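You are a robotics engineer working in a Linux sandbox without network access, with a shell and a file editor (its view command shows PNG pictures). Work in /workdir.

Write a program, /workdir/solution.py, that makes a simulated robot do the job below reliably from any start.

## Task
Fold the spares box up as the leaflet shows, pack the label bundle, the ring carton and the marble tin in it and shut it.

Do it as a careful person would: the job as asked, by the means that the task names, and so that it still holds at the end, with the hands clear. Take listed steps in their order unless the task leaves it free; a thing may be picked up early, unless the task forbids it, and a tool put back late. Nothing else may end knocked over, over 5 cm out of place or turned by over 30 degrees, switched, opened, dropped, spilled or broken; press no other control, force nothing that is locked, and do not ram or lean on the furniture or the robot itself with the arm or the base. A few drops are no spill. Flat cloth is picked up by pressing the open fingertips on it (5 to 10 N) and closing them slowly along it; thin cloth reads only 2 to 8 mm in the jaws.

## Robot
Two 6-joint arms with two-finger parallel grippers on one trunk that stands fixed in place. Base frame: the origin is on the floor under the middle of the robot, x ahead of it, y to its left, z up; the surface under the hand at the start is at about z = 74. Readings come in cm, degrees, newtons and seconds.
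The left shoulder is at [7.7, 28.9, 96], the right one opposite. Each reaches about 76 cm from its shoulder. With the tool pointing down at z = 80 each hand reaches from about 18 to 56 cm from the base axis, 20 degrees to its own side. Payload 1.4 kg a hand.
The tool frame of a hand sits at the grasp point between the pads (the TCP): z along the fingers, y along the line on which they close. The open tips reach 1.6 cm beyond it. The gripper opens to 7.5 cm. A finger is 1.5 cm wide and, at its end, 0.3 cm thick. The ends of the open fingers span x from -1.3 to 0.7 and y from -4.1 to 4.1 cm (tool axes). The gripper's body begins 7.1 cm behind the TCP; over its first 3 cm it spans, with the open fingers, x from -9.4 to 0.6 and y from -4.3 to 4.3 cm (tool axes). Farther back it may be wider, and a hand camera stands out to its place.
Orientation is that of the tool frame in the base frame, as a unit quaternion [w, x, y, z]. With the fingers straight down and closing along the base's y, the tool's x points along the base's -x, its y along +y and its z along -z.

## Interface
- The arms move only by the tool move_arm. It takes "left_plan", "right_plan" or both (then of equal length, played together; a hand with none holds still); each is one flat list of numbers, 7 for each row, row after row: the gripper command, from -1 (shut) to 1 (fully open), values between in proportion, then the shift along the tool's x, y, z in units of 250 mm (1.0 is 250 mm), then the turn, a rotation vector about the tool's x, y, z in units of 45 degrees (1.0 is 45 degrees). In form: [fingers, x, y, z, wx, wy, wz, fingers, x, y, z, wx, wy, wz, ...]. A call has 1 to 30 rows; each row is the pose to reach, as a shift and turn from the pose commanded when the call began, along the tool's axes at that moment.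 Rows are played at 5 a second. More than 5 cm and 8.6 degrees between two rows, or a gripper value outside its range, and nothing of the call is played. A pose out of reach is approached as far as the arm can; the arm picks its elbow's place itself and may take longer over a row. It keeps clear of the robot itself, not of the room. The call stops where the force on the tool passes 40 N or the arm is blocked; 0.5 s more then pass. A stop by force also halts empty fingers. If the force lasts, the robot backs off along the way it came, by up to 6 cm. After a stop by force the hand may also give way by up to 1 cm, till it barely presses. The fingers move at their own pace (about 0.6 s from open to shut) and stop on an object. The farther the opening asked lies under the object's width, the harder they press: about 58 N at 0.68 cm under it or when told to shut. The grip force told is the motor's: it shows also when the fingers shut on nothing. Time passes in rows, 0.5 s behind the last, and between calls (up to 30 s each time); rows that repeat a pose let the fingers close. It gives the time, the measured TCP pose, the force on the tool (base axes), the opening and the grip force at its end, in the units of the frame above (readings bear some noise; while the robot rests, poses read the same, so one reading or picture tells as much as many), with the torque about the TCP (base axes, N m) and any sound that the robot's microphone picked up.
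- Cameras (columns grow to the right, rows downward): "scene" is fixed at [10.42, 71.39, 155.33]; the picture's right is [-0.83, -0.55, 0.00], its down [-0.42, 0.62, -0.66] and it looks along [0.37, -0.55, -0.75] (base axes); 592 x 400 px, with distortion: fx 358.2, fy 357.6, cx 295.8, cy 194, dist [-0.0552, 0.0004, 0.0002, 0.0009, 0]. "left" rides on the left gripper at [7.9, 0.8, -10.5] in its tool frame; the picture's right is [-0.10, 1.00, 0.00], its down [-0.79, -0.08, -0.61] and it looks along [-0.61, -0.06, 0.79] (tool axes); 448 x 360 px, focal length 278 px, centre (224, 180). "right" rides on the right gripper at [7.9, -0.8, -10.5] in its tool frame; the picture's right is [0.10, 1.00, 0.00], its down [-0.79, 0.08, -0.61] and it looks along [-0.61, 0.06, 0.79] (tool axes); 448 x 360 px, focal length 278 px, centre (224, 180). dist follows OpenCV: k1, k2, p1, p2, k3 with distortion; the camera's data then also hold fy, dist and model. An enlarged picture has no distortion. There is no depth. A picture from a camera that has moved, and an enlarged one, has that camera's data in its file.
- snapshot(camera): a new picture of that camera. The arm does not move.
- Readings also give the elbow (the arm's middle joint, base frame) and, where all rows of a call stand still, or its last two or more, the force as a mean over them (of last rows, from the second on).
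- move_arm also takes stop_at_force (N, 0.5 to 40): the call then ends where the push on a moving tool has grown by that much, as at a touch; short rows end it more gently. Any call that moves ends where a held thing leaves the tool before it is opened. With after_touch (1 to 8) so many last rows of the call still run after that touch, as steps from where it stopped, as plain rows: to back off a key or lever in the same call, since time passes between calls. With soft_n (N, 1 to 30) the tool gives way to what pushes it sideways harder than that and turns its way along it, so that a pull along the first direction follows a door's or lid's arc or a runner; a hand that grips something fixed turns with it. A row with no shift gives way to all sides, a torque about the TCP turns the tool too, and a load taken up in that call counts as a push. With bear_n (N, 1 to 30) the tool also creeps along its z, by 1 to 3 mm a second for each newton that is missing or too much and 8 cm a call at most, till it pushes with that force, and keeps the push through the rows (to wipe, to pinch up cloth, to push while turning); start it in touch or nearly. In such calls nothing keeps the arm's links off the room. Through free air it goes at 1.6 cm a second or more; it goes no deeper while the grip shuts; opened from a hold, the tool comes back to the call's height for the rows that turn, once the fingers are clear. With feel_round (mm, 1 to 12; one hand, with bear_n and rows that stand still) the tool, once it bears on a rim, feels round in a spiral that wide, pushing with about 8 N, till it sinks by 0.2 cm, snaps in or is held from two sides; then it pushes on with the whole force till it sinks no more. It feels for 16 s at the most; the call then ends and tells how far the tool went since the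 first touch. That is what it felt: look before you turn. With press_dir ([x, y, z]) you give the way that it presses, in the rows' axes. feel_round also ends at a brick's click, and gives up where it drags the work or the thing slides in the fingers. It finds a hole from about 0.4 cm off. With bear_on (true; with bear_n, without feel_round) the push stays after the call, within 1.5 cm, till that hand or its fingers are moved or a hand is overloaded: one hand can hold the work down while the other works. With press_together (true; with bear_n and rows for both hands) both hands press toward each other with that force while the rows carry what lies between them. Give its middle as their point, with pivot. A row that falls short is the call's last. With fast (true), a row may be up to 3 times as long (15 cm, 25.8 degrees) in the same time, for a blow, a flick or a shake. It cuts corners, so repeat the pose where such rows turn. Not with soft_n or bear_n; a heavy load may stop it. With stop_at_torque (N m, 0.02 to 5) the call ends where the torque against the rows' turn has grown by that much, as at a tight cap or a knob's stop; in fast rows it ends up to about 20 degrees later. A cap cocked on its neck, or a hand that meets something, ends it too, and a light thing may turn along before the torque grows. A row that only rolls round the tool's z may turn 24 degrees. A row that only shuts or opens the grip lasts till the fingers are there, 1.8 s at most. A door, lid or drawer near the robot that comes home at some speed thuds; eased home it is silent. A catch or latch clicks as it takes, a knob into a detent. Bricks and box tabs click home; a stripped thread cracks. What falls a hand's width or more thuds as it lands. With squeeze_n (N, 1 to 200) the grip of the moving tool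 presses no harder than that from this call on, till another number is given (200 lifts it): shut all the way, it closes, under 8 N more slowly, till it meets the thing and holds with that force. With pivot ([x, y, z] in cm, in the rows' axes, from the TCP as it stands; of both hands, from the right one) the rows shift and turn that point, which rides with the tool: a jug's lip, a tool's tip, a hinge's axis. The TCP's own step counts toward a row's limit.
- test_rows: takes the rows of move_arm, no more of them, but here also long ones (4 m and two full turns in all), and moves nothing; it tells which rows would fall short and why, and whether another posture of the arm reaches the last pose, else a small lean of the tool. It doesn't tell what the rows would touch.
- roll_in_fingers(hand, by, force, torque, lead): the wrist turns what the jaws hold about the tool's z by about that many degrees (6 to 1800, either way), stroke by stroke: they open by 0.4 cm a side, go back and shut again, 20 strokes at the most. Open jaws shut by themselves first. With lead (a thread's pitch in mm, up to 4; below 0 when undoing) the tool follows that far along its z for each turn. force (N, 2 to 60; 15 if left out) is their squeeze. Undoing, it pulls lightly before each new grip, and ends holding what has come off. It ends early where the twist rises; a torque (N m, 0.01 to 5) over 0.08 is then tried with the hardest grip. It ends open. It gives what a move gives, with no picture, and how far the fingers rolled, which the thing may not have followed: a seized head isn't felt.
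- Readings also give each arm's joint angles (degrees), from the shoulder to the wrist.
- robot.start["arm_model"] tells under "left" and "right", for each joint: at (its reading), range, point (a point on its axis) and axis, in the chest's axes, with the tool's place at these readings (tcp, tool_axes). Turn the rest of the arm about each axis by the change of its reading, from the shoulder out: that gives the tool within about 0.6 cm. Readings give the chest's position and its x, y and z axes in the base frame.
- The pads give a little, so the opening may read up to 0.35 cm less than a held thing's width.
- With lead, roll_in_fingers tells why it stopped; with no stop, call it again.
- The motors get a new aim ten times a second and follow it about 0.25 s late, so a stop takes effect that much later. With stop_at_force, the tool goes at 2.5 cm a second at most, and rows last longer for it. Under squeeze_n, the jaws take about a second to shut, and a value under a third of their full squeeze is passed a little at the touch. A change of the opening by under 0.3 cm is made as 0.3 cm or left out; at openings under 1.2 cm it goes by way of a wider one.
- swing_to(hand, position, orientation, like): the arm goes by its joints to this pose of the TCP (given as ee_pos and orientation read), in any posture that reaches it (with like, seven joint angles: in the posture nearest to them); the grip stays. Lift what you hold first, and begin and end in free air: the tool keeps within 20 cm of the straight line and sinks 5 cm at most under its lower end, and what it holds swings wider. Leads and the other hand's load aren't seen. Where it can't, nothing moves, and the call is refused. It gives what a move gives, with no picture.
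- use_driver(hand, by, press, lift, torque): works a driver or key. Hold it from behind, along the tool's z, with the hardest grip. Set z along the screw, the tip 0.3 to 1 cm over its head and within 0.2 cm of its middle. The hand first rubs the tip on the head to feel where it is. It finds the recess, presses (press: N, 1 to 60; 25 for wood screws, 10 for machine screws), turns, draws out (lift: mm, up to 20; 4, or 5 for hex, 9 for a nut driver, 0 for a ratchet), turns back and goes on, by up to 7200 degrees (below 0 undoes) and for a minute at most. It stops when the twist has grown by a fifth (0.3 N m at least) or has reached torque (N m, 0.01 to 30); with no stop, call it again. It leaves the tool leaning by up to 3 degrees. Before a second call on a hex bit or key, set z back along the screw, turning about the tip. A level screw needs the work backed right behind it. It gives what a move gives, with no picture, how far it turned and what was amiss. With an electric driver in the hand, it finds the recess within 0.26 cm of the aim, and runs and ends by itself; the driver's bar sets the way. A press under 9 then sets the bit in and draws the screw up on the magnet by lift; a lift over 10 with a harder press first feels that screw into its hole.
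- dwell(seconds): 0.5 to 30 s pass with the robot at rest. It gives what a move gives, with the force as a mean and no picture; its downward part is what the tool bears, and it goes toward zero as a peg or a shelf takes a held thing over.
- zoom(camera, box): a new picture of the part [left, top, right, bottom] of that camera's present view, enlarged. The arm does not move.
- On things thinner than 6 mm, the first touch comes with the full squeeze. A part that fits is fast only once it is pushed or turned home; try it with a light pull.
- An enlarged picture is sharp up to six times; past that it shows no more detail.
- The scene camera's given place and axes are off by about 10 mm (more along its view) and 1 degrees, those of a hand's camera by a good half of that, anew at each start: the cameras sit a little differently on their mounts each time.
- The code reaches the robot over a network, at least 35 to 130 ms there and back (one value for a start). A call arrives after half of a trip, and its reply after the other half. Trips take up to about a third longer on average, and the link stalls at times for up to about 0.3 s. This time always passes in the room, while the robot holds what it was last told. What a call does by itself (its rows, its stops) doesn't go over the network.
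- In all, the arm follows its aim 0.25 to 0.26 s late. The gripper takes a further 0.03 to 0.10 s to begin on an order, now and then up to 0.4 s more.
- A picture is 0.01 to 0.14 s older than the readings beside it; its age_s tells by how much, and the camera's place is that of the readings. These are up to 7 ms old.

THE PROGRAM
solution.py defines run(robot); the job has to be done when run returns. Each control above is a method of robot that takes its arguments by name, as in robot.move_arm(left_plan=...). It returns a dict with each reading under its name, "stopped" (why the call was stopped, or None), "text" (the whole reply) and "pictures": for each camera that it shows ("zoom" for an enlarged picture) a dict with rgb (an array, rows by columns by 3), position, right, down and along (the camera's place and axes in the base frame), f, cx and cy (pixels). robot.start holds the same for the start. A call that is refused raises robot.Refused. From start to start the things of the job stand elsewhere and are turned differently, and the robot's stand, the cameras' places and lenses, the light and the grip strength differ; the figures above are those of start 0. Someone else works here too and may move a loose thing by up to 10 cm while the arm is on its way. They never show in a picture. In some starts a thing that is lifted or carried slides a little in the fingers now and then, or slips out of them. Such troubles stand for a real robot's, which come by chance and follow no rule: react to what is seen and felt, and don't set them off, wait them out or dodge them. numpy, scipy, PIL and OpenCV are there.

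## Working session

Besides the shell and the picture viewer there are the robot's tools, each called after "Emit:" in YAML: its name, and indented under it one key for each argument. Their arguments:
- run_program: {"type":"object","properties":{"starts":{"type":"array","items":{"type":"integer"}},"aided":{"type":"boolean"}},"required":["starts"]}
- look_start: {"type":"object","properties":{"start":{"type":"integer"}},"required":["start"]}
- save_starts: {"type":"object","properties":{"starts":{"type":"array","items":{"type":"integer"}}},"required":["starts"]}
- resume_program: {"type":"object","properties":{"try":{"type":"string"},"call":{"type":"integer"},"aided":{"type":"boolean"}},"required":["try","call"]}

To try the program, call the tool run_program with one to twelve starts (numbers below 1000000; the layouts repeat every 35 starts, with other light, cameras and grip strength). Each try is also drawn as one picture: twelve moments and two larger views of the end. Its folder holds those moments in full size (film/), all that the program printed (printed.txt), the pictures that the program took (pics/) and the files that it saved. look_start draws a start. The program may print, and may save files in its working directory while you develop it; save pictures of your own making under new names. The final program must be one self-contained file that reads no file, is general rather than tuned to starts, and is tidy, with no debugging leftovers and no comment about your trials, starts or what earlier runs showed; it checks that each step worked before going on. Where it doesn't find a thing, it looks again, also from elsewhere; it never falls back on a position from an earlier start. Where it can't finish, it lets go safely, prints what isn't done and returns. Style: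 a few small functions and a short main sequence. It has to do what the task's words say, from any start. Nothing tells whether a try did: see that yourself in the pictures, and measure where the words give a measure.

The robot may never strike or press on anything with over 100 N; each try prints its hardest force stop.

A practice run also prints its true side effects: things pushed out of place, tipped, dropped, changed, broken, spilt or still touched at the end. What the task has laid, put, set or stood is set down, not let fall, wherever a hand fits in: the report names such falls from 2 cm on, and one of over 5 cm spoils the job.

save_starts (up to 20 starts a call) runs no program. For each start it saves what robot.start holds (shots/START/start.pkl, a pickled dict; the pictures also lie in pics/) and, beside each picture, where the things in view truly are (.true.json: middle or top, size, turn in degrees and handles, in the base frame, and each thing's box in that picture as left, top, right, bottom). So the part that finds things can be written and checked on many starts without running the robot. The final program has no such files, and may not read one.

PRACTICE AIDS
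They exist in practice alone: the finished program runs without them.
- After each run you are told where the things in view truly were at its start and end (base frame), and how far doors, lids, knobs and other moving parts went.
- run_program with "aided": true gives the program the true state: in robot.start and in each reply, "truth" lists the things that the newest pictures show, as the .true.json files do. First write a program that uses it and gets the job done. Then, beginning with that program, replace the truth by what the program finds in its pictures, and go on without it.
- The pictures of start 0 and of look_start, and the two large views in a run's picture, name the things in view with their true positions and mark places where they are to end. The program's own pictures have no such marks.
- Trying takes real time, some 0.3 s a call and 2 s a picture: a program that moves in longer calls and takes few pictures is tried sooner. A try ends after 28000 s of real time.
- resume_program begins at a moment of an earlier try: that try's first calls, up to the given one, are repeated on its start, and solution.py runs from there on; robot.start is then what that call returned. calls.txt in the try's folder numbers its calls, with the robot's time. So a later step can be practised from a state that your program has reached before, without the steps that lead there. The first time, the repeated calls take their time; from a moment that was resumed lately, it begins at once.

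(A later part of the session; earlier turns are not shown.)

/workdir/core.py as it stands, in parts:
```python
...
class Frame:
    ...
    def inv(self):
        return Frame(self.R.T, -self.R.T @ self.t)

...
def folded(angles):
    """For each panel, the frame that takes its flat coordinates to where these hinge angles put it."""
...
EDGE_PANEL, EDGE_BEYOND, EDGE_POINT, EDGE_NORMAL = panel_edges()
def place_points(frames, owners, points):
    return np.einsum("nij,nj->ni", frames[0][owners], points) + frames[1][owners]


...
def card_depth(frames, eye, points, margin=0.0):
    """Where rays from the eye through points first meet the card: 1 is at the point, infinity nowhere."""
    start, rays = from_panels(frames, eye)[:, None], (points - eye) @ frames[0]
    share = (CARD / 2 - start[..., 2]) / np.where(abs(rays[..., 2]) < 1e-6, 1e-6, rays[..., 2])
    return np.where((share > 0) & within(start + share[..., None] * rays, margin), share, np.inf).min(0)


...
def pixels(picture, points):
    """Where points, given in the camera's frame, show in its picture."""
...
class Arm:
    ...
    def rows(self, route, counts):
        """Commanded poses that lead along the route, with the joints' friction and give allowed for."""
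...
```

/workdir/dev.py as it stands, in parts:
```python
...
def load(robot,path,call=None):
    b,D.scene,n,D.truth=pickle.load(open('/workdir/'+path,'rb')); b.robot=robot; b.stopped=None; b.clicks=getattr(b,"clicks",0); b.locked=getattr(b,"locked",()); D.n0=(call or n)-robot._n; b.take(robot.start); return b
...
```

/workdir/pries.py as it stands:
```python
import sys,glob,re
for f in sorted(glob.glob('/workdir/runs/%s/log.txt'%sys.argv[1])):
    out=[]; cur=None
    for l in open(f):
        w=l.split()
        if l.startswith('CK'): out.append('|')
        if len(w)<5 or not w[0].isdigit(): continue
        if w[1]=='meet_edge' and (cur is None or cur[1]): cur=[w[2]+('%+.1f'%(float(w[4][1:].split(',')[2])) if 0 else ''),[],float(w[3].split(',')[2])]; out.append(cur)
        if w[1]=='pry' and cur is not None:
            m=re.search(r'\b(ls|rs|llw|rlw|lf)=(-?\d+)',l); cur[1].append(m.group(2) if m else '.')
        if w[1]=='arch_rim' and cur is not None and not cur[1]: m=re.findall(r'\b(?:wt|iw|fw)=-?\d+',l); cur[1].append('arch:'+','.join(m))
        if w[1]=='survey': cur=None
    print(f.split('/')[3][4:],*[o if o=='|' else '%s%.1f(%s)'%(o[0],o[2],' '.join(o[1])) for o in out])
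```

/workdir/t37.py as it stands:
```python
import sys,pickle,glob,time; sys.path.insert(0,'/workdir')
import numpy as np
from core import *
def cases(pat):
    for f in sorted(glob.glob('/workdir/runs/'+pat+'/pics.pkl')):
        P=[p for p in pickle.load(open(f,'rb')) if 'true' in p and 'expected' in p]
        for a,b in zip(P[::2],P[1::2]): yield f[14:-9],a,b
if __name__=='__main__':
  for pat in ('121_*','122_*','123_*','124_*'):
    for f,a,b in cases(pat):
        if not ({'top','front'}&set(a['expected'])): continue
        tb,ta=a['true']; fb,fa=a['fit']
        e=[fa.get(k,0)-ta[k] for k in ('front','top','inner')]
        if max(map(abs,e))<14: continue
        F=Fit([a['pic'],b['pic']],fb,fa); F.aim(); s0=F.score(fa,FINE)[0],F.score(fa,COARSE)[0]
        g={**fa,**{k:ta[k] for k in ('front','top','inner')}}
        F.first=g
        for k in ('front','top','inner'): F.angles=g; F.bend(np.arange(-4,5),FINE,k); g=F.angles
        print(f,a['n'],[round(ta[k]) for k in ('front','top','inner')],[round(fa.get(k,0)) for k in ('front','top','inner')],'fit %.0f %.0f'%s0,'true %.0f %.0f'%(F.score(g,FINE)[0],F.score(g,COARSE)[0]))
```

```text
truly, at the start (base frame, cm): spares box middle [46.8, 9.4, 74.1], turned -41.0 degrees; label bundle middle [61.3, -11.1, 74.9], turned -100.0 degrees; spares box inside top [46.9, 9.5, 74.3], turned -41.0 degrees; ring carton middle [41.5, -16.4, 75.0], turned 142.0 degrees; marble tin middle [53.2, -15.6, 75.0], turned -2.0 degrees; spares box left front ear middle [30.3, 10.0, 74.1], turned to -0.0 degrees (shut 90.0, open 0.0); spares box left side middle [37.2, 17.8, 74.1], turned to 0.0 degrees (shut 90.0, open 0.0); spares box front wall middle [39.8, 1.4, 74.1], turned to -0.0 degrees (shut 90.0, open 0.0); spares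 box wall top middle [37.8, -0.8, 74.1], turned to -0.0 degrees (shut 90.0, open 0.0); spares box inner wall middle [35.9, -3.0, 74.1], turned to -0.0 degrees (shut 90.0, open 0.0); spares box left back ear middle [44.2, 25.7, 74.1], turned to 0.0 degrees (shut 90.0, open 0.0); spares box back wall middle [53.8, 17.3, 74.1], turned to -0.0 degrees (shut 90.0, open 0.0); spares box right front ear middle [49.5, -7.0, 74.1], turned to -0.0 degrees (shut 90.0, open 0.0); spindle gear middle [48.9, -28.5, 77.5], turned -90.0 degrees; big gear middle [39.4, -36.5, 77.0], turned -90.0 degrees; spares box right side middle [56.4, 0.9, 74.1], turned to 0.0 degrees (shut 90.0, open 0.0)
truly, at the end (base frame, cm): spares box middle [22.7, 41.0, 0.2], turned -10.0 degrees; label bundle middle [59.0, -16.2, 74.9], turned -101.0 degrees; ring carton middle [41.5, -16.4, 75.0], turned 142.0 degrees; marble tin middle [53.2, -15.6, 75.0], turned -2.0 degrees; spindle gear middle [48.9, -28.5, 77.5], turned -90.0 degrees; spindle gear middle [57.4, -28.5, 77.5], turned -90.0 degrees; filling nozzle middle [43.4, 63.0, 76.5], turned -90.0 degrees; filling nozzle middle [50.9, 63.0, 76.5], turned -90.0 degrees; filling nozzle middle [58.4, 63.0, 76.5], turned -90.0 degrees; check valve middle [44.4, 71.5, 75.6], turned -90.0 degrees; check valve middle [50.4, 71.5, 75.6], turned -90.0 degrees; valve rack middle [50.4, 71.5, 74.8], turned -90.0 degrees; star knob middle [67.4, 63.0, 76.3], turned -90.0 degrees; check valve middle [56.4, 71.5, 75.6], turned -90.0 degrees; crank rest middle [64.4, -38.5, 75.4], turned -90.0 degrees
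truly, parts that move: spares box left front ear turns from 90 (shut) to 0 (open) degrees: -0 at the start, -26 to 148.7 on the way, 89.6 at the end; spares box left side turns from 90 (shut) to 0 (open) degrees: 0 at the start, -3.6 to 145.8 on the way, 89.3 at the end; spares box front wall turns from 90 (shut) to 0 (open) degrees: -0 at the start, -0.1 to 91.7 on the way, 89.5 at the end; spares box wall top turns from 90 (shut) to 0 (open) degrees: -0 at the start, -0 to 100.8 on the way, 89.6 at the end; spares box inner wall turns from 90 (shut) to 0 (open) degrees: -0 at the start, -1.7 to 109.8 on the way, 89.6 at the end; spares box left back ear turns from 90 (shut) to 0 (open) degrees: 0 at the start, -26 to 165.2 on the way, 91.1 at the end; spares box back wall turns from 90 (shut) to 0 (open) degrees: -0 at the start, -2.6 to -0 on the way, -2.6 at the end; spares box right front ear turns from 90 (shut) to 0 (open) degrees: -0 at the start, -27.9 to 161.5 on the way, 89.6 at the end
A step was broken off: stopped in row 26 (right hand): the force on the tool passed its limit at 95 N (the readings are from after the stop); the commanded pose is now the measured one
A step was broken off: the box isn't made out in the pictures
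A step was broken off: the box isn't made out in the pictures

start 13: the program ran to its end; ended at 1225 s after 489 calls; force stops 0; side effects: ring carton was let fall 3 cm into its place; picture: runs/128_start13/film.png
truly, at the start (base frame, cm): spares box middle [38.7, 3.5, 74.1], turned 2.0 degrees; label bundle middle [53.8, -29.9, 74.9], turned -55.0 degrees; spares box inside top [38.7, 3.7, 74.3], turned 2.0 degrees; ring carton middle [40.6, -26.4, 75.0], turned 0.0 degrees; marble tin middle [29.0, -20.8, 75.0], turned -78.0 degrees; spares box left side middle [25.9, 3.0, 74.1], turned to 0.0 degrees (shut 90.0, open 0.0); spares box left back ear middle [25.6, 13.5, 74.1], turned to 0.0 degrees (shut 90.0, open 0.0); spares box left front ear middle [26.3, -7.5, 74.1], turned to -0.0 degrees (shut 90.0, open 0.0); spares box back wall middle [38.3, 14.1, 74.1], turned to -0.0 degrees (shut 90.0, open 0.0); spares box front wall middle [39.1, -7.1, 74.1], turned to -0.0 degrees (shut 90.0, open 0.0); spares box wall top middle [39.3, -10.1, 74.1], turned to -0.0 degrees (shut 90.0, open 0.0); spindle gear middle [38.9, -38.5, 77.5], turned -90.0 degrees; spares box left lid wing middle [26.2, 24.0, 74.1], turned to 0.0 degrees (shut 90.0, open 0.0); spares box inner wall middle [39.4, -13.0, 74.1], turned to -0.0 degrees (shut 90.0, open 0.0); spares box lid middle [38.0, 24.1, 74.1], turned to 0.0 degrees (shut 90.0, open 0.0); big gear middle [29.4, -46.5, 77.0], turned -90.0 degrees
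truly, at the end (base frame, cm): spindle gear middle [38.9, -38.5, 77.5], turned -90.0 degrees; big gear middle [29.4, -46.5, 77.0], turned -90.0 degrees; filling nozzle middle [33.4, 53.0, 76.5], turned -90.0 degrees; idler gear middle [40.4, -47.5, 75.4], turned -90.0 degrees; spindle gear middle [47.4, -38.5, 77.5], turned -90.0 degrees; spares box back wall middle [35.4, 11.2, 76.8], turned to 87.8 degrees (shut 90.0, open 0.0); crank middle [54.4, -48.4, 77.8], turned -90.0 degrees; spares box wall top middle [34.9, -4.4, 79.5], turned to 89.4 degrees (shut 90.0, open 0.0); crank rest middle [54.4, -48.5, 75.4], turned -90.0 degrees; spares box front wall middle [34.9, -4.8, 76.8], turned to 89.5 degrees (shut 90.0, open 0.0); star knob middle [57.4, 53.0, 76.3], turned -90.0 degrees; spares box inner wall middle [34.9, -4.1, 76.9], turned to 89.8 degrees (shut 90.0, open 0.0); spares box lid flap middle [34.9, -3.6, 76.6], turned to 85.0 degrees (shut 90.0, open 0.0); spares box lid middle [35.2, 3.9, 79.1], turned to 94.7 degrees (shut 90.0, open 0.0); spares box left lid wing middle [25.6, 3.9, 77.1], turned to 95.2 degrees (shut 90.0, open 0.0); spares box left side middle [25.0, 3.5, 76.8], turned to 89.7 degrees (shut 90.0, open 0.0)
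truly, parts that move: spares box left side turns from 90 (shut) to 0 (open) degrees: 0 at the start, 0 to 144.4 on the way, 89.7 at the end; spares box left back ear turns from 90 (shut) to 0 (open) degrees: 0 at the start, -22.4 to 165.9 on the way, 90.4 at the end; spares box left front ear turns from 90 (shut) to 0 (open) degrees: -0 at the start, -22.4 to 145.8 on the way, 89.6 at the end; spares box back wall turns from 90 (shut) to 0 (open) degrees: -0 at the start, -0.2 to 90.5 on the way, 87.8 at the end; spares box front wall turns from 90 (shut) to 0 (open) degrees: -0 at the start, -0 to 90.5 on the way, 89.5 at the end; spares box wall top turns from 90 (shut) to 0 (open) degrees: -0 at the start, -0.2 to 104.8 on the way, 89.4 at the end; spares box left lid wing turns from 90 (shut) to 0 (open) degrees: 0 at the start, 0 to 166.7 on the way, 95.2 at the end; spares box inner wall turns from 90 (shut) to 0 (open) degrees: -0 at the start, -1.7 to 109.5 on the way, 89.8 at the end
A step was broken off: a pose was out of reach

start 14: the program ran to its end; ended at 934 s after 394 calls; force stops 0; side effects: none; picture: runs/128_start14/film.png
truly, at the start (base frame, cm): spares box middle [43.5, 12.6, 74.1], turned -3.0 degrees; label bundle middle [59.5, -14.6, 74.9], turned 75.0 degrees; spares box inside top [43.5, 12.8, 74.3], turned -3.0 degrees; ring carton middle [45.4, -14.7, 75.0], turned 28.0 degrees; marble tin middle [40.1, -25.0, 75.0], turned -162.0 degrees; spares box left side middle [30.7, 13.3, 74.1], turned to 0.0 degrees (shut 90.0, open 0.0); spares box left back ear middle [31.3, 23.8, 74.1], turned to 0.0 degrees (shut 90.0, open 0.0); spares box left front ear middle [30.1, 2.8, 74.1], turned to -0.0 degrees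 (shut 90.0, open 0.0); spares box back wall middle [44.1, 23.2, 74.1], turned to -0.0 degrees (shut 90.0, open 0.0); big gear middle [39.4, -36.5, 77.0], turned -90.0 degrees; spares box front wall middle [42.9, 2.0, 74.1], turned to -0.0 degrees (shut 90.0, open 0.0); spares box wall top middle [42.7, -0.9, 74.1], turned to -0.0 degrees (shut 90.0, open 0.0); spares box left lid wing middle [33.0, 34.2, 74.1], turned to 0.0 degrees (shut 90.0, open 0.0); gear guard middle [40.4, -61.0, 75.2], turned -90.0 degrees; spares box inner wall middle [42.5, -3.9, 74.1], turned to -0.0 degrees (shut 90.0, open 0.0); spares box lid middle [44.7, 33.2, 74.1], turned to 0.0 degrees (shut 90.0, open 0.0)
truly, at the end (base frame, cm): spares box middle [37.0, 4.9, 74.2], turned -3.0 degrees; label bundle middle [59.5, -14.6, 74.9], turned 75.0 degrees; spares box inside top [37.0, 5.0, 74.3], turned -3.0 degrees; ring carton middle [45.4, -14.7, 75.0], turned 28.0 degrees; marble tin middle [40.1, -25.0, 75.0], turned -162.0 degrees; spares box wall top middle [36.5, -2.7, 79.5], turned to 90.4 degrees (shut 90.0, open 0.0); spares box front wall middle [36.5, -3.1, 76.8], turned to 89.5 degrees (shut 90.0, open 0.0); spares box inner wall middle [36.5, -2.3, 76.8], turned to 88.8 degrees (shut 90.0, open 0.0); spares box lid flap middle [38.8, 35.0, 74.2], turned to 0.1 degrees (shut 90.0, open 0.0); spares box lid middle [38.2, 25.5, 74.1], turned to 0.0 degrees (shut 90.0, open 0.0); spares box left side middle [26.8, 5.5, 76.8], turned to 89.2 degrees (shut 90.0, open 0.0); spares box right side middle [47.2, 4.2, 76.8], turned to 89.2 degrees (shut 90.0, open 0.0); spares box left lid wing middle [26.5, 26.5, 74.1], turned to -0.1 degrees (shut 90.0, open 0.0); spares box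 right lid wing middle [50.0, 25.1, 74.2], turned to 0.1 degrees (shut 90.0, open 0.0); spindle gear middle [48.9, -28.5, 77.5], turned -90.0 degrees; spares box left back ear middle [30.2, 12.7, 76.8], turned to 92.6 degrees (shut 90.0, open 0.0)
truly, parts that move: spares box left side turns from 90 (shut) to 0 (open) degrees: 0 at the start, -3.9 to 144.1 on the way, 89.2 at the end; spares box left back ear turns from 90 (shut) to 0 (open) degrees: 0 at the start, -21.5 to 167.6 on the way, 92.6 at the end; spares box left front ear turns from 90 (shut) to 0 (open) degrees: -0 at the start, -21.5 to 148.3 on the way, 89.6 at the end; spares box back wall turns from 90 (shut) to 0 (open) degrees: -0 at the start, -0.4 to -0 on the way, -0 at the end; spares box front wall turns from 90 (shut) to 0 (open) degrees: -0 at the start, -0.1 to 90.5 on the way, 89.5 at the end; spares box wall top turns from 90 (shut) to 0 (open) degrees: -0 at the start, -0.1 to 103 on the way, 90.4 at the end; spares box left lid wing turns from 90 (shut) to 0 (open) degrees: 0 at the start, -6.1 to 1 on the way, -0.1 at the end; spares box inner wall turns from 90 (shut) to 0 (open) degrees: -0 at the start, -1.9 to 109.7 on the way, 88.8 at the end

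start 16: the program ran to its end; ended at 1109 s after 463 calls; force stops 0; side effects: none; picture: runs/128_start16/film.png
truly, at the start (base frame, cm): spares box middle [43.2, 19.0, 74.1], turned 27.0 degrees; label bundle middle [63.6, -14.3, 74.9], turned 160.0 degrees; spares box inside top [43.1, 19.2, 74.3], turned 27.0 degrees; ring carton middle [45.8, -8.6, 75.0], turned 175.0 degrees; marble tin middle [30.1, -13.1, 75.0], turned -66.0 degrees; spares box left side middle [31.7, 13.3, 74.1], turned to 0.0 degrees (shut 90.0, open 0.0); spares box left back ear middle [27.0, 22.7, 74.1], turned to 0.0 degrees (shut 90.0, open 0.0); spares box left front ear middle [36.5, 3.9, 74.1], turned to -0.0 degrees (shut 90.0, open 0.0); big gear middle [34.4, -31.5, 77.0], turned -90.0 degrees; gear guard middle [35.4, -56.0, 75.2], turned -90.0 degrees; spares box back wall middle [38.4, 28.5, 74.1], turned to -0.0 degrees (shut 90.0, open 0.0); spares box front wall middle [47.9, 9.6, 74.1], turned to -0.0 degrees (shut 90.0, open 0.0); spares box left lid wing middle [23.3, 32.5, 74.1], turned to 0.0 degrees (shut 90.0, open 0.0); spares box wall top middle [49.3, 6.9, 74.1], turned to -0.0 degrees (shut 90.0, open 0.0); idler gear middle [45.4, -32.5, 75.4], turned -90.0 degrees; spares box lid middle [33.9, 37.5, 74.1], turned to -0.0 degrees (shut 90.0, open 0.0)
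truly, at the end (base frame, cm): big gear middle [34.4, -31.5, 77.0], turned -90.0 degrees; idler gear middle [45.4, -32.5, 75.4], turned -90.0 degrees; spindle gear middle [43.9, -23.5, 77.5], turned -90.0 degrees; spindle gear middle [52.4, -23.5, 77.5], turned -90.0 degrees; gear guard middle [35.4, -56.0, 75.2], turned -90.0 degrees; crank middle [59.4, -33.4, 77.8], turned -90.0 degrees; spares box back wall middle [38.8, 13.4, 76.8], turned to 87.8 degrees (shut 90.0, open 0.0); crank rest middle [59.4, -33.5, 75.4], turned -90.0 degrees; filling nozzle middle [38.4, 68.0, 76.5], turned -90.0 degrees; spares box wall top middle [39.0, -2.2, 79.5], turned to 88.8 degrees (shut 90.0, open 0.0); filling nozzle middle [45.9, 68.0, 76.5], turned -90.0 degrees; spares box inner wall middle [39.0, -1.8, 76.9], turned to 90.5 degrees (shut 90.0, open 0.0); spares box lid middle [38.9, 6.1, 79.1], turned to 94.8 degrees (shut 90.0, open 0.0); spares box left side middle [28.8, 5.3, 76.8], turned to 89.7 degrees (shut 90.0, open 0.0); filling nozzle middle [53.4, 68.0, 76.5], turned -90.0 degrees; spares box right side middle [49.1, 5.6, 76.8], turned to 89.7 degrees (shut 90.0, open 0.0)
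truly, parts that move: spares box left side turns from 90 (shut) to 0 (open) degrees: 0 at the start, 0 to 146.8 on the way, 89.7 at the end; spares box left back ear turns from 90 (shut) to 0 (open) degrees: 0 at the start, -27.9 to 165.3 on the way, 89.6 at the end; spares box left front ear turns from 90 (shut) to 0 (open) degrees: -0 at the start, -27.9 to 148.8 on the way, 89.6 at the end; spares box back wall turns from 90 (shut) to 0 (open) degrees: -0 at the start, -0.6 to 90.5 on the way, 87.8 at the end; spares box front wall turns from 90 (shut) to 0 (open) degrees: -0 at the start, -0.1 to 90.6 on the way, 89.5 at the end; spares box left lid wing turns from 90 (shut) to 0 (open) degrees: 0 at the start, 0 to 164.6 on the way, 94.6 at the end; spares box wall top turns from 90 (shut) to 0 (open) degrees: -0 at the start, -0.1 to 103 on the way, 88.8 at the end; spares box lid turns from 90 (shut) to 0 (open) degrees: -0 at the start, -0.4 to 94.8 on the way, 94.8 at the end

start 17: the program ran to its end; ended at 1172 s after 494 calls; force stops 3, the hardest at 40 N; side effects: none; picture: runs/128_start17/film.png
truly, at the start (base frame, cm): spares box middle [37.7, 15.2, 74.1], turned -9.0 degrees; label bundle middle [38.2, -11.5, 74.9], turned -142.0 degrees; spares box inside top [37.8, 15.3, 74.3], turned -9.0 degrees; ring carton middle [27.7, -28.0, 75.0], turned -120.0 degrees; marble tin middle [27.5, -10.7, 75.0], turned -42.0 degrees; spares box back wall middle [39.4, 25.6, 74.1], turned to 0.0 degrees (shut 90.0, open 0.0); spares box left side middle [25.1, 17.2, 74.1], turned to 0.0 degrees (shut 90.0, open 0.0); spares box front wall middle [36.1, 4.7, 74.1], turned to -0.0 degrees (shut 90.0, open 0.0); spares box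 left back ear middle [26.7, 27.5, 74.1], turned to 0.0 degrees (shut 90.0, open 0.0); spares box wall top middle [35.6, 1.8, 74.1], turned to -0.0 degrees (shut 90.0, open 0.0); spares box right side middle [50.4, 13.2, 74.1], turned to 0.0 degrees (shut 90.0, open 0.0); spares box left front ear middle [23.4, 6.8, 74.1], turned to -0.0 degrees (shut 90.0, open 0.0); spares box inner wall middle [35.1, -1.1, 74.1], turned to 0.0 degrees (shut 90.0, open 0.0); spares box right back ear middle [52.0, 23.6, 74.1], turned to 0.0 degrees (shut 90.0, open 0.0); spares box right front ear middle [48.7, 2.8, 74.1], turned to -0.0 degrees (shut 90.0, open 0.0); spares box lid middle [40.9, 35.6, 74.1], turned to 0.0 degrees (shut 90.0, open 0.0)
truly, at the end (base frame, cm): spindle gear middle [38.9, -38.5, 77.5], turned -90.0 degrees; filling nozzle middle [33.4, 53.0, 76.5], turned -90.0 degrees; big gear middle [29.4, -46.5, 77.0], turned -90.0 degrees; spindle gear middle [47.4, -38.5, 77.5], turned -90.0 degrees; filling nozzle middle [40.9, 53.0, 76.5], turned -90.0 degrees; idler gear middle [40.4, -47.5, 75.4], turned -90.0 degrees; check valve middle [34.4, 61.5, 75.6], turned -90.0 degrees; filling nozzle middle [48.4, 53.0, 76.5], turned -90.0 degrees; check valve middle [40.4, 61.5, 75.6], turned -90.0 degrees; valve rack middle [40.4, 61.5, 74.8], turned -90.0 degrees; crank middle [54.4, -48.4, 77.8], turned -90.0 degrees; spares box back wall middle [38.6, 12.2, 76.8], turned to 87.8 degrees (shut 90.0, open 0.0); crank rest middle [54.4, -48.5, 75.4], turned -90.0 degrees; spares box front wall middle [38.7, -3.7, 76.8], turned to 89.5 degrees (shut 90.0, open 0.0); spares box inner wall middle [38.7, -3.0, 76.9], turned to 90.8 degrees (shut 90.0, open 0.0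); spares box lid middle [38.6, 4.9, 79.1], turned to 94.7 degrees (shut 90.0, open 0.0)
truly, parts that move: spares box back wall turns from 90 (shut) to 0 (open) degrees: 0 at the start, -0.2 to 90.5 on the way, 87.8 at the end; spares box left side turns from 90 (shut) to 0 (open) degrees: 0 at the start, 0 to 146.9 on the way, 89.7 at the end; spares box front wall turns from 90 (shut) to 0 (open) degrees: -0 at the start, -0 to 93.5 on the way, 89.5 at the end; spares box left back ear turns from 90 (shut) to 0 (open) degrees: 0 at the start, -27.9 to 159.7 on the way, 89.5 at the end; spares box wall top turns from 90 (shut) to 0 (open) degrees: -0 at the start, -0.1 to 104.6 on the way, 88.5 at the end; spares box right side turns from 90 (shut) to 0 (open) degrees: 0 at the start, 0 to 144.4 on the way, 89.2 at the end; spares box left front ear turns from 90 (shut) to 0 (open) degrees: -0 at the start, -27.9 to 150.8 on the way, 89.6 at the end; spares box inner wall turns from 90 (shut) to 0 (open) degrees: 0 at the start, -1.4 to 110.1 on the way, 90.8 at the end
A step was broken off: stopped in row 13 (right hand): the held thing left the tool; the commanded pose is now the measured one
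A step was broken off: stopped in row 7 (right hand): the held thing left the tool; the commanded pose is now the measured one
A step was broken off: the inner wall has caught on something
A step was broken off: stopped in row 9 (right hand): the force on the tool passed its limit at 40 N (the readings are from after the stop); the commanded pose is now the measured one
A step was broken off: stopped in row 9 (right hand): the force on the tool passed its limit at 40 N (the readings are from after the stop); the commanded pose is now the measured one
A step was broken off: stopped in row 9 (right hand): the force on the tool passed its limit at 40 N (the readings are from after the stop); the commanded pose is now the measured one

start 18: the program ran to its end; ended at 1229 s after 522 calls; force stops 1, the hardest at 40 N; side effects: none; picture: runs/128_start18/film.png
truly, at the start (base frame, cm): spares box middle [41.4, 16.7, 74.1], turned -11.0 degrees; label bundle middle [52.2, -9.1, 74.9], turned 108.0 degrees; spares box inside top [41.4, 16.9, 74.3], turned -11.0 degrees; ring carton middle [63.0, -6.3, 75.0], turned -70.0 degrees; marble tin middle [31.9, -15.0, 75.0], turned -10.0 degrees; spares box left side middle [28.8, 19.1, 74.1], turned to 0.0 degrees (shut 90.0, open 0.0); spares box inner wall middle [38.3, 0.5, 74.1], turned to -0.0 degrees (shut 90.0, open 0.0); spares box left back ear middle [30.8, 29.4, 74.1], turned to 0.0 degrees (shut 90.0, open 0.0); spares box left front ear middle [26.8, 8.8, 74.1], turned to -0.0 degrees (shut 90.0, open 0.0); spares box back wall middle [43.4, 27.1, 74.1], turned to -0.0 degrees (shut 90.0, open 0.0); spares box front wall middle [39.4, 6.3, 74.1], turned to -0.0 degrees (shut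 90.0, open 0.0); spares box wall top middle [38.8, 3.4, 74.1], turned to -0.0 degrees (shut 90.0, open 0.0); spindle gear middle [43.9, -23.5, 77.5], turned -90.0 degrees; spares box right side middle [54.0, 14.3, 74.1], turned to 0.0 degrees (shut 90.0, open 0.0); spares box left lid wing middle [33.8, 39.5, 74.1], turned to 0.0 degrees (shut 90.0, open 0.0); spares box lid middle [45.3, 36.9, 74.1], turned to 0.0 degrees (shut 90.0, open 0.0)
truly, at the end (base frame, cm): big gear middle [34.4, -31.5, 77.0], turned -90.0 degrees; spindle gear middle [43.9, -23.5, 77.5], turned -90.0 degrees; idler gear middle [45.4, -32.5, 75.4], turned -90.0 degrees; spindle gear middle [52.4, -23.5, 77.5], turned -90.0 degrees; gear guard middle [35.4, -56.0, 75.2], turned -90.0 degrees; spares box wall top middle [36.9, -3.8, 79.5], turned to 89.5 degrees (shut 90.0, open 0.0); spares box back wall middle [37.3, 11.8, 76.8], turned to 87.8 degrees (shut 90.0, open 0.0); crank middle [59.4, -33.4, 77.8], turned -90.0 degrees; crank rest middle [59.4, -33.5, 75.4], turned -90.0 degrees; spares box inner wall middle [36.9, -3.5, 76.9], turned to 89.8 degrees (shut 90.0, open 0.0); filling nozzle middle [45.9, 68.0, 76.5], turned -90.0 degrees; spares box lid middle [37.1, 4.5, 79.1], turned to 94.8 degrees (shut 90.0, open 0.0); spares box left lid wing middle [27.6, 4.5, 77.1], turned to 96.6 degrees (shut 90.0, open 0.0); spares box left side middle [26.9, 4.0, 76.8], turned to 89.7 degrees (shut 90.0, open 0.0); filling nozzle middle [53.4, 68.0, 76.5], turned -90.0 degrees; spares box right side middle [47.2, 3.5, 76.8], turned to 89.7 degrees (shut 90.0, open 0.0)
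truly, parts that move: spares box left side turns from 90 (shut) to 0 (open) degrees: 0 at the start, 0 to 146.1 on the way, 89.7 at the end; spares box inner wall turns from 90 (shut) to 0 (open) degrees: -0 at the start, -1.8 to 109.6 on the way, 89.8 at the end; spares box left back ear turns from 90 (shut) to 0 (open) degrees: 0 at the start, -27.1 to 163.6 on the way, 89.5 at the end; spares box left front ear turns from 90 (shut) to 0 (open) degrees: -0 at the start, -27.1 to 150.9 on the way, 89.6 at the end; spares box back wall turns from 90 (shut) to 0 (open) degrees: -0 at the start, -0.2 to 90.5 on the way, 87.8 at the end; spares box front wall turns from 90 (shut) to 0 (open) degrees: -0 at the start, -0 to 91.9 on the way, 89.5 at the end; spares box wall top turns from 90 (shut) to 0 (open) degrees: -0 at the start, -0.1 to 104.5 on the way, 89.5 at the end; spares box right side turns from 90 (shut) to 0 (open) degrees: 0 at the start, 0 to 143.6 on the way, 89.7 at the end
A step was broken off: a finger came down on the label bundle
A step was broken off: a finger came down on the label bundle
A step was broken off: stopped in row 8 (right hand): the force on the tool passed its limit at 40 N (the readings are from after the stop); the commanded pose is now the measured one
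```

```bash
cd /workdir; python3 pries.py '128_*' | cut -c1-220; for s in 0 4 14 9; do echo == $s; awk '/CK fold_front/{f=1} /CK fold_lid/{f=0} f' runs/128_start$s/log.txt | grep "survey\|STUCK\|NOTE\|table_und" | cut -c1-150 | head -14; done
```

```text
start0 | l-0.0(12 23 40) l0.3(12 20 38) | | r0.1(arch:iw=15,wt=33,fw=4) | l0.2(11 20 42) | | |
start13 | l0.3(14 26 41) l0.7(12 22 37) | | r0.2(arch:iw=15,wt=56) | l0.5(14 26 12 .) l0.5(30 43 59) | | |
start14 | l0.1(12 19 33) l0.3(10 20 37) | | r0.2(arch:iw=-1,wt=36) | l0.3() l0.1(1 .) l0.1(1 .) l0.2(. .) l0.2(. .) l0.1(-0 .) l0.3(. .) l-0.0() l0.3()
start16 | l-0.1(13 24 39) l0.4(10 21 36) | | r0.3(arch:wt=28,iw=-1) | l0.3(12 20 37) | | |
start17 | l0.4(15 26 43) l0.2(9 20 38) | | r0.2(arch:wt=30) | l0.2(12 24 42) | | |
start18 | l0.1(14 27 42) l0.2(9 23 41) | | r0.2(arch:iw=-1,wt=37) | l0.1(16 26 38) l0.2(13 26 40) | | |
start2 | l0.0(11 14 21) l0.3(10 24 41) |
start4 | l0.1(10 19 34) l0.3(9 21 38) | | r0.3(arch:wt=17) | l0.1(9 0 .) l0.1(12 -1 .) l0.1(. .) l0.3() l0.2() l0.3() l0.3()
start6 | l0.0(14 25 40) l0.3(10 22 38) | | r0.3(arch:iw=15,wt=58) | l0.2(. .) l0.1(14 24 38) l0.3(11 23 39) | | |
start7 | l0.3(13 15 3 .) l0.4(20 33 48) l0.2(13 23 39) | | r0.2(arch:wt=19) | l0.3(11 25 12 .) l0.3(30 42 64) | | |
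start8 | l0.1(14 26 40) l0.2(10 22 38) | | r0.2(arch:wt=28) | l0.3(12 23 40) |
start9 | l-0.0(10 18 34) l0.2(12 18 35) | | r0.4(arch:wt=18,iw=-1) | l0.2(1 .) l0.2(0 .) l0.2(. .) l0.2(0 .) l0.1(0 .) l0.1(. .) l0.1(0 .) l0.1(12 0 .) l0.1(. .) l0.2(1 .) l0.2(0 .) l0.2(. .) l0.2(1 .) l0.1(14 24 38)
== 0
317 survey m474 37.1,4.6,-1.0
331 survey m425 37.6,4.5,-1.0 w-=18(+86)
342 survey m488 37.7,3.8,-2.0 w-=18(+85) w+=17(+2)
358 survey m423 38.2,4.0,-1.0 w-=18(+88) w+=99(-10)
381 survey m518 38.1,4.7,-2.0 w-=18(+87) w+=99(-10) flap=53(-11)
396 survey m491 38.6,5.0,-1.0 back=32(-34) w-=18(+78) lid=0(+44) w+=99(-10)
== 4
267 survey m693 37.4,5.4,0.0
307 survey m755 37.6,5.7,-1.0 w-=-1(+2)
314 survey m768 37.1,3.5,-1.0
333 survey m739 37.2,3.7,-1.0 w-=-1(+3)
352 survey m779 37.2,4.1,-1.0 w-=-1(+1)
371 survey m767 37.4,4.3,-1.0 w-=-1(+2)
390 survey m738 37.4,4.5,-1.0 w-=-1(+1)
== 14
255 survey m519 37.5,5.0,0.0
277 survey m608 37.6,5.3,0.0 w-=0(+4)
312 survey m576 38.0,5.5,-1.0 w-=1(+4)
319 survey m613 37.1,3.5,-1.0
356 survey m589 36.6,3.7,-3.3 w-=-0(+4)
375 survey m581 36.6,3.8,-3.3 w-=-0(+5)
394 survey m613 36.6,4.0,-3.3 w-=-0(+4)
== 9
273 survey m660 37.7,5.0,0.0
311 survey m670 38.4,5.6,-1.0 w-=0(+3)
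318 survey m730 37.6,3.7,-1.0
353 survey m660 37.8,4.0,-2.0 w-=0(+3)
389 survey m690 38.5,4.8,-3.3 w-=0(-1)
396 survey m715 37.4,3.7,-2.3
431 survey m704 37.6,4.1,-3.3 w-=0(+5)
460 survey m662 38.6,4.8,-5.7 w-=96(+2)
467 survey m669 37.2,3.7,-3.3
478 survey m735 37.3,3.3,-4.3 w+=17(+3)
STUCK stopped in row 26 (right hand): the force on the tool passed its limit at 95 N (the readings are from after the stop); the commanded pose is now
STUCK the arms would meet ['oached as far as the arm can: row 9 (row 9: the arm would meet the other arm; short by 0.7 cm and 0.0 degrees)']
NOTE broken off
NOTE broken off
```

```bash
cd /workdir && awk '/CK fold_front/{f=1} /CK fold_lid/{f=0} f' runs/128_start14/log.txt | cut -c1-130 | sed -n 2,42p
```

```text
249 slide l -0.5,23.9,-0.0 e-0.5,-0.1,-0.0 F-1,-0,6 w0.0 r -0.6,-0.5,0.2 e-0.6,-0.5,0.2 F2,1,12 w0.0 
250 slide l -1.4,11.5,0.1 e-0.0,-0.7,0.1 F3,3,5 w0.0 r -1.1,-12.6,0.1 e-0.3,-0.8,-0.1 F3,8,5 w0.0 [38.0,5.9 0] 
251 slide l -1.2,11.7,7.9 e0.3,0.2,-0.1 F1,0,-1 w0.0 r -1.0,-12.5,7.8 e0.2,0.1,-0.3 F1,1,-1 w0.0 [38.0,5.8 0] 
252 let_go l -0.0,23.5,9.3 e-0.3,0.0,-0.1 F-1,0,-2 w0.0 r -0.3,-17.3,9.3 e-0.2,-0.3,-0.1 F3,2,1 w0.0 
255 survey m519 37.5,5.0,0.0
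257 come_in l -12.9,11.4,-1.9 e-0.5,0.4,-0.4 F0,1,1 w0.0 
258 let_go l -7.4,14.1,9.3 e0.1,0.1,-0.1 F-2,1,-1 w0.0 
259 fold_lid_ l -10.9,23.1,13.3 e0.3,0.1,0.1 F2,0,1 w3.0 
261 come_in r -0.1,19.0,-0.1 e-1.1,-0.5,-0.4 F1,-5,17 w0.0 [38.1,6.2 0] 
262 come_in l -11.7,23.1,3.4 e-1.0,0.1,-0.4 F-0,-0,1 w5.0 
263 meet_edge l -12.4,22.9,0.3 e-0.9,-0.1,-0.3 F-0,-1,2 w7.5 
264 meet_edge l -8.1,23.6,1.4 e3.8,0.6,1.0 F-0,-0,-2 w7.5 
265 withdraw l -11.6,22.9,0.8 e0.0,-0.1,0.1 F-0,0,-1 w7.5 
266 fold l -4.3,23.5,5.1 e4.2,0.5,1.4 F-0,1,-1 w3.0 
267 fold l -4.3,23.3,4.5 e2.5,0.3,0.9 F-0,-1,3 w3.0 
268 fold l -5.7,22.9,2.3 e0.0,-0.1,-0.2 F-1,0,3 w2.7 
269 fold l -5.9,22.8,0.6 e-0.5,-0.2,-0.4 F-0,1,2 w2.0 
270 fold l -5.5,23.0,0.9 e0.0,-0.0,-0.1 F-1,-0,-2 w2.0 
wait 
272 fold l -7.6,23.1,3.8 e0.5,0.1,0.0 F-1,1,-2 w3.0 
274 let_go l -7.1,23.2,10.9 e0.1,0.1,-0.1 F-2,1,-0 w3.0 r 0.5,-16.0,10.9 e0.2,0.1,-0.1 F3,1,-1 w0.0 [38.0,6.1 0] 
277 survey m608 37.6,5.3,0.0 w-=0(+4)
278 fold_lid_ l -11.6,23.1,13.1 e-0.4,0.1,-0.1 F1,2,2 w3.0 
280 come_in r -0.2,19.1,-0.1 e-1.2,-0.4,-0.4 F1,-4,17 w0.0 [38.1,6.4 0] 
281 come_in l -11.5,22.9,3.8 e-0.8,-0.1,-0.1 F-0,-0,2 w5.0 
282 meet_edge l -12.3,22.9,0.1 e-0.8,-0.1,-0.4 F0,-0,2 w7.5 
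283 meet_edge l -9.8,23.3,0.5 e2.0,0.3,0.3 F-2,0,-1 w7.5 
284 meet_edge l -9.6,23.3,-0.1 e0.2,0.3,-0.0 F-8,2,2 w7.5 llw=-4
285 pry l -0.9,23.7,4.7 e8.5,0.7,3.5 F0,2,-1 w7.5 [38.3,6.5 -1] llw=1
286 pry l -1.5,23.1,5.0 e0.2,0.1,-0.1 F-3,0,0 w7.5 
287 withdraw l -11.7,22.8,3.1 e-0.1,-0.2,-0.1 F2,-1,-0 w7.5 
288 meet_edge l -11.1,23.0,0.1 e-0.7,-0.0,-0.4 F-0,1,1 w7.5 
289 meet_edge l -9.4,23.2,0.3 e1.2,0.2,0.1 F-4,1,2 w7.5 
290 meet_edge l -9.2,23.2,-0.3 e0.2,0.2,-0.2 F-10,1,3 w7.5 llw=-6
291 pry l -0.6,23.7,4.6 e8.4,0.7,3.6 F1,1,-2 w7.5 [38.4,6.5 -1] llw=1
292 pry l -1.0,23.2,4.9 e0.3,0.2,-0.1 F-2,1,1 w7.5 
293 withdraw l -11.4,22.7,3.1 e-0.3,-0.3,-0.1 F2,-2,-2 w7.5 
294 meet_edge l -12.2,22.8,0.2 e-0.8,-0.2,-0.3 F0,-1,1 w7.5 
295 meet_edge l -8.5,23.4,1.1 e3.3,0.4,0.8 F-0,0,-1 w7.5 
296 meet_edge l -1.7,23.8,2.2 e6.6,0.8,2.2 F-2,0,1 w7.5 
297 pry l 6.4,23.9,6.2 e7.7,0.9,3.4 F-1,1,-2 w7.5 
```

```bash
cd /workdir && cat t38.py | head -40; cat > show.py <<'X'
"""show.py RUN CALL... : survey pictures near these calls, with the fitted (red) and true (green) edges"""
import sys,pickle,cv2,numpy as np
from core import *
P=pickle.load(open(f'runs/{sys.argv[1]}/pics.pkl','rb')); rows=[]
def draw(im,p,box,ang,col):
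    fr=folded(ang); X=place_points(fr,EDGE_PANEL,EDGE_POINT); cam=box.inv@p['camera']
    ok=card_depth(fr,cam.t,X,-0.1)>0.993
    for u,v in pixels(p['pic'],cam.inv(X[ok]))*1.5: cv2.circle(im,(int(u),int(v)),1,col,-1)
for n in map(int,sys.argv[2:]):
    row=[]
    for p in P:
        if n-2<=p['n']<=n+1 and 'fit' in p:
            im=cv2.resize(np.ascontiguousarray(p['pic']['rgb'][...,::-1]).astype(np.uint8),None,fx=1.5,fy=1.5)
            draw(im,p,*p['fit'],(0,0,255))
            if 'true' in p: draw(im,p,p['fit'][0],p['true'][1],(0,255,0))
            row.append(im)
    rows.append(np.hstack(row[:2]))
cv2.imwrite('my/a.png',np.vstack(rows))
X
python3 show.py 128_start0 331 396
```

```text
from t37 import *
import core
class B: pass
import sys
for pat in sys.argv[1:]:
    prev=None
    for f,a,b in cases(pat):
        ex=a['expected']
        if ({'top','front'}&set(ex)):
            tb,ta=a['true']; fb,fa=a['fit']
            bb=B(); bb.box=a['box']; bb.angles=dict(a['angles']); bb.locked=a['locked']
            if prev and prev[0]==f: bb.angles={k:v for k,v in prev[1].items() if abs(v)>3}
            if 'inner' not in ex or ex['inner']<50: ex=dict(front=35,top=57)
            t=time.time(); F=measure_box(bb,[a['pic'],b['pic']],ex)
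            K=('front','top','inner')
            print(f,a['n'],[round(ta[k]) for k in K],[round(bb.angles.get(k,0)) for k in K],'m%.0f %.0fs'%(F.merit,time.time()-t),'BAD' if abs(bb.angles.get('front',0)-ta['front'])>9 or abs(sum(bb.angles.get(k,0)-ta[k] for k in K))>12 else '')
        prev=(f,a['true'][1])
```

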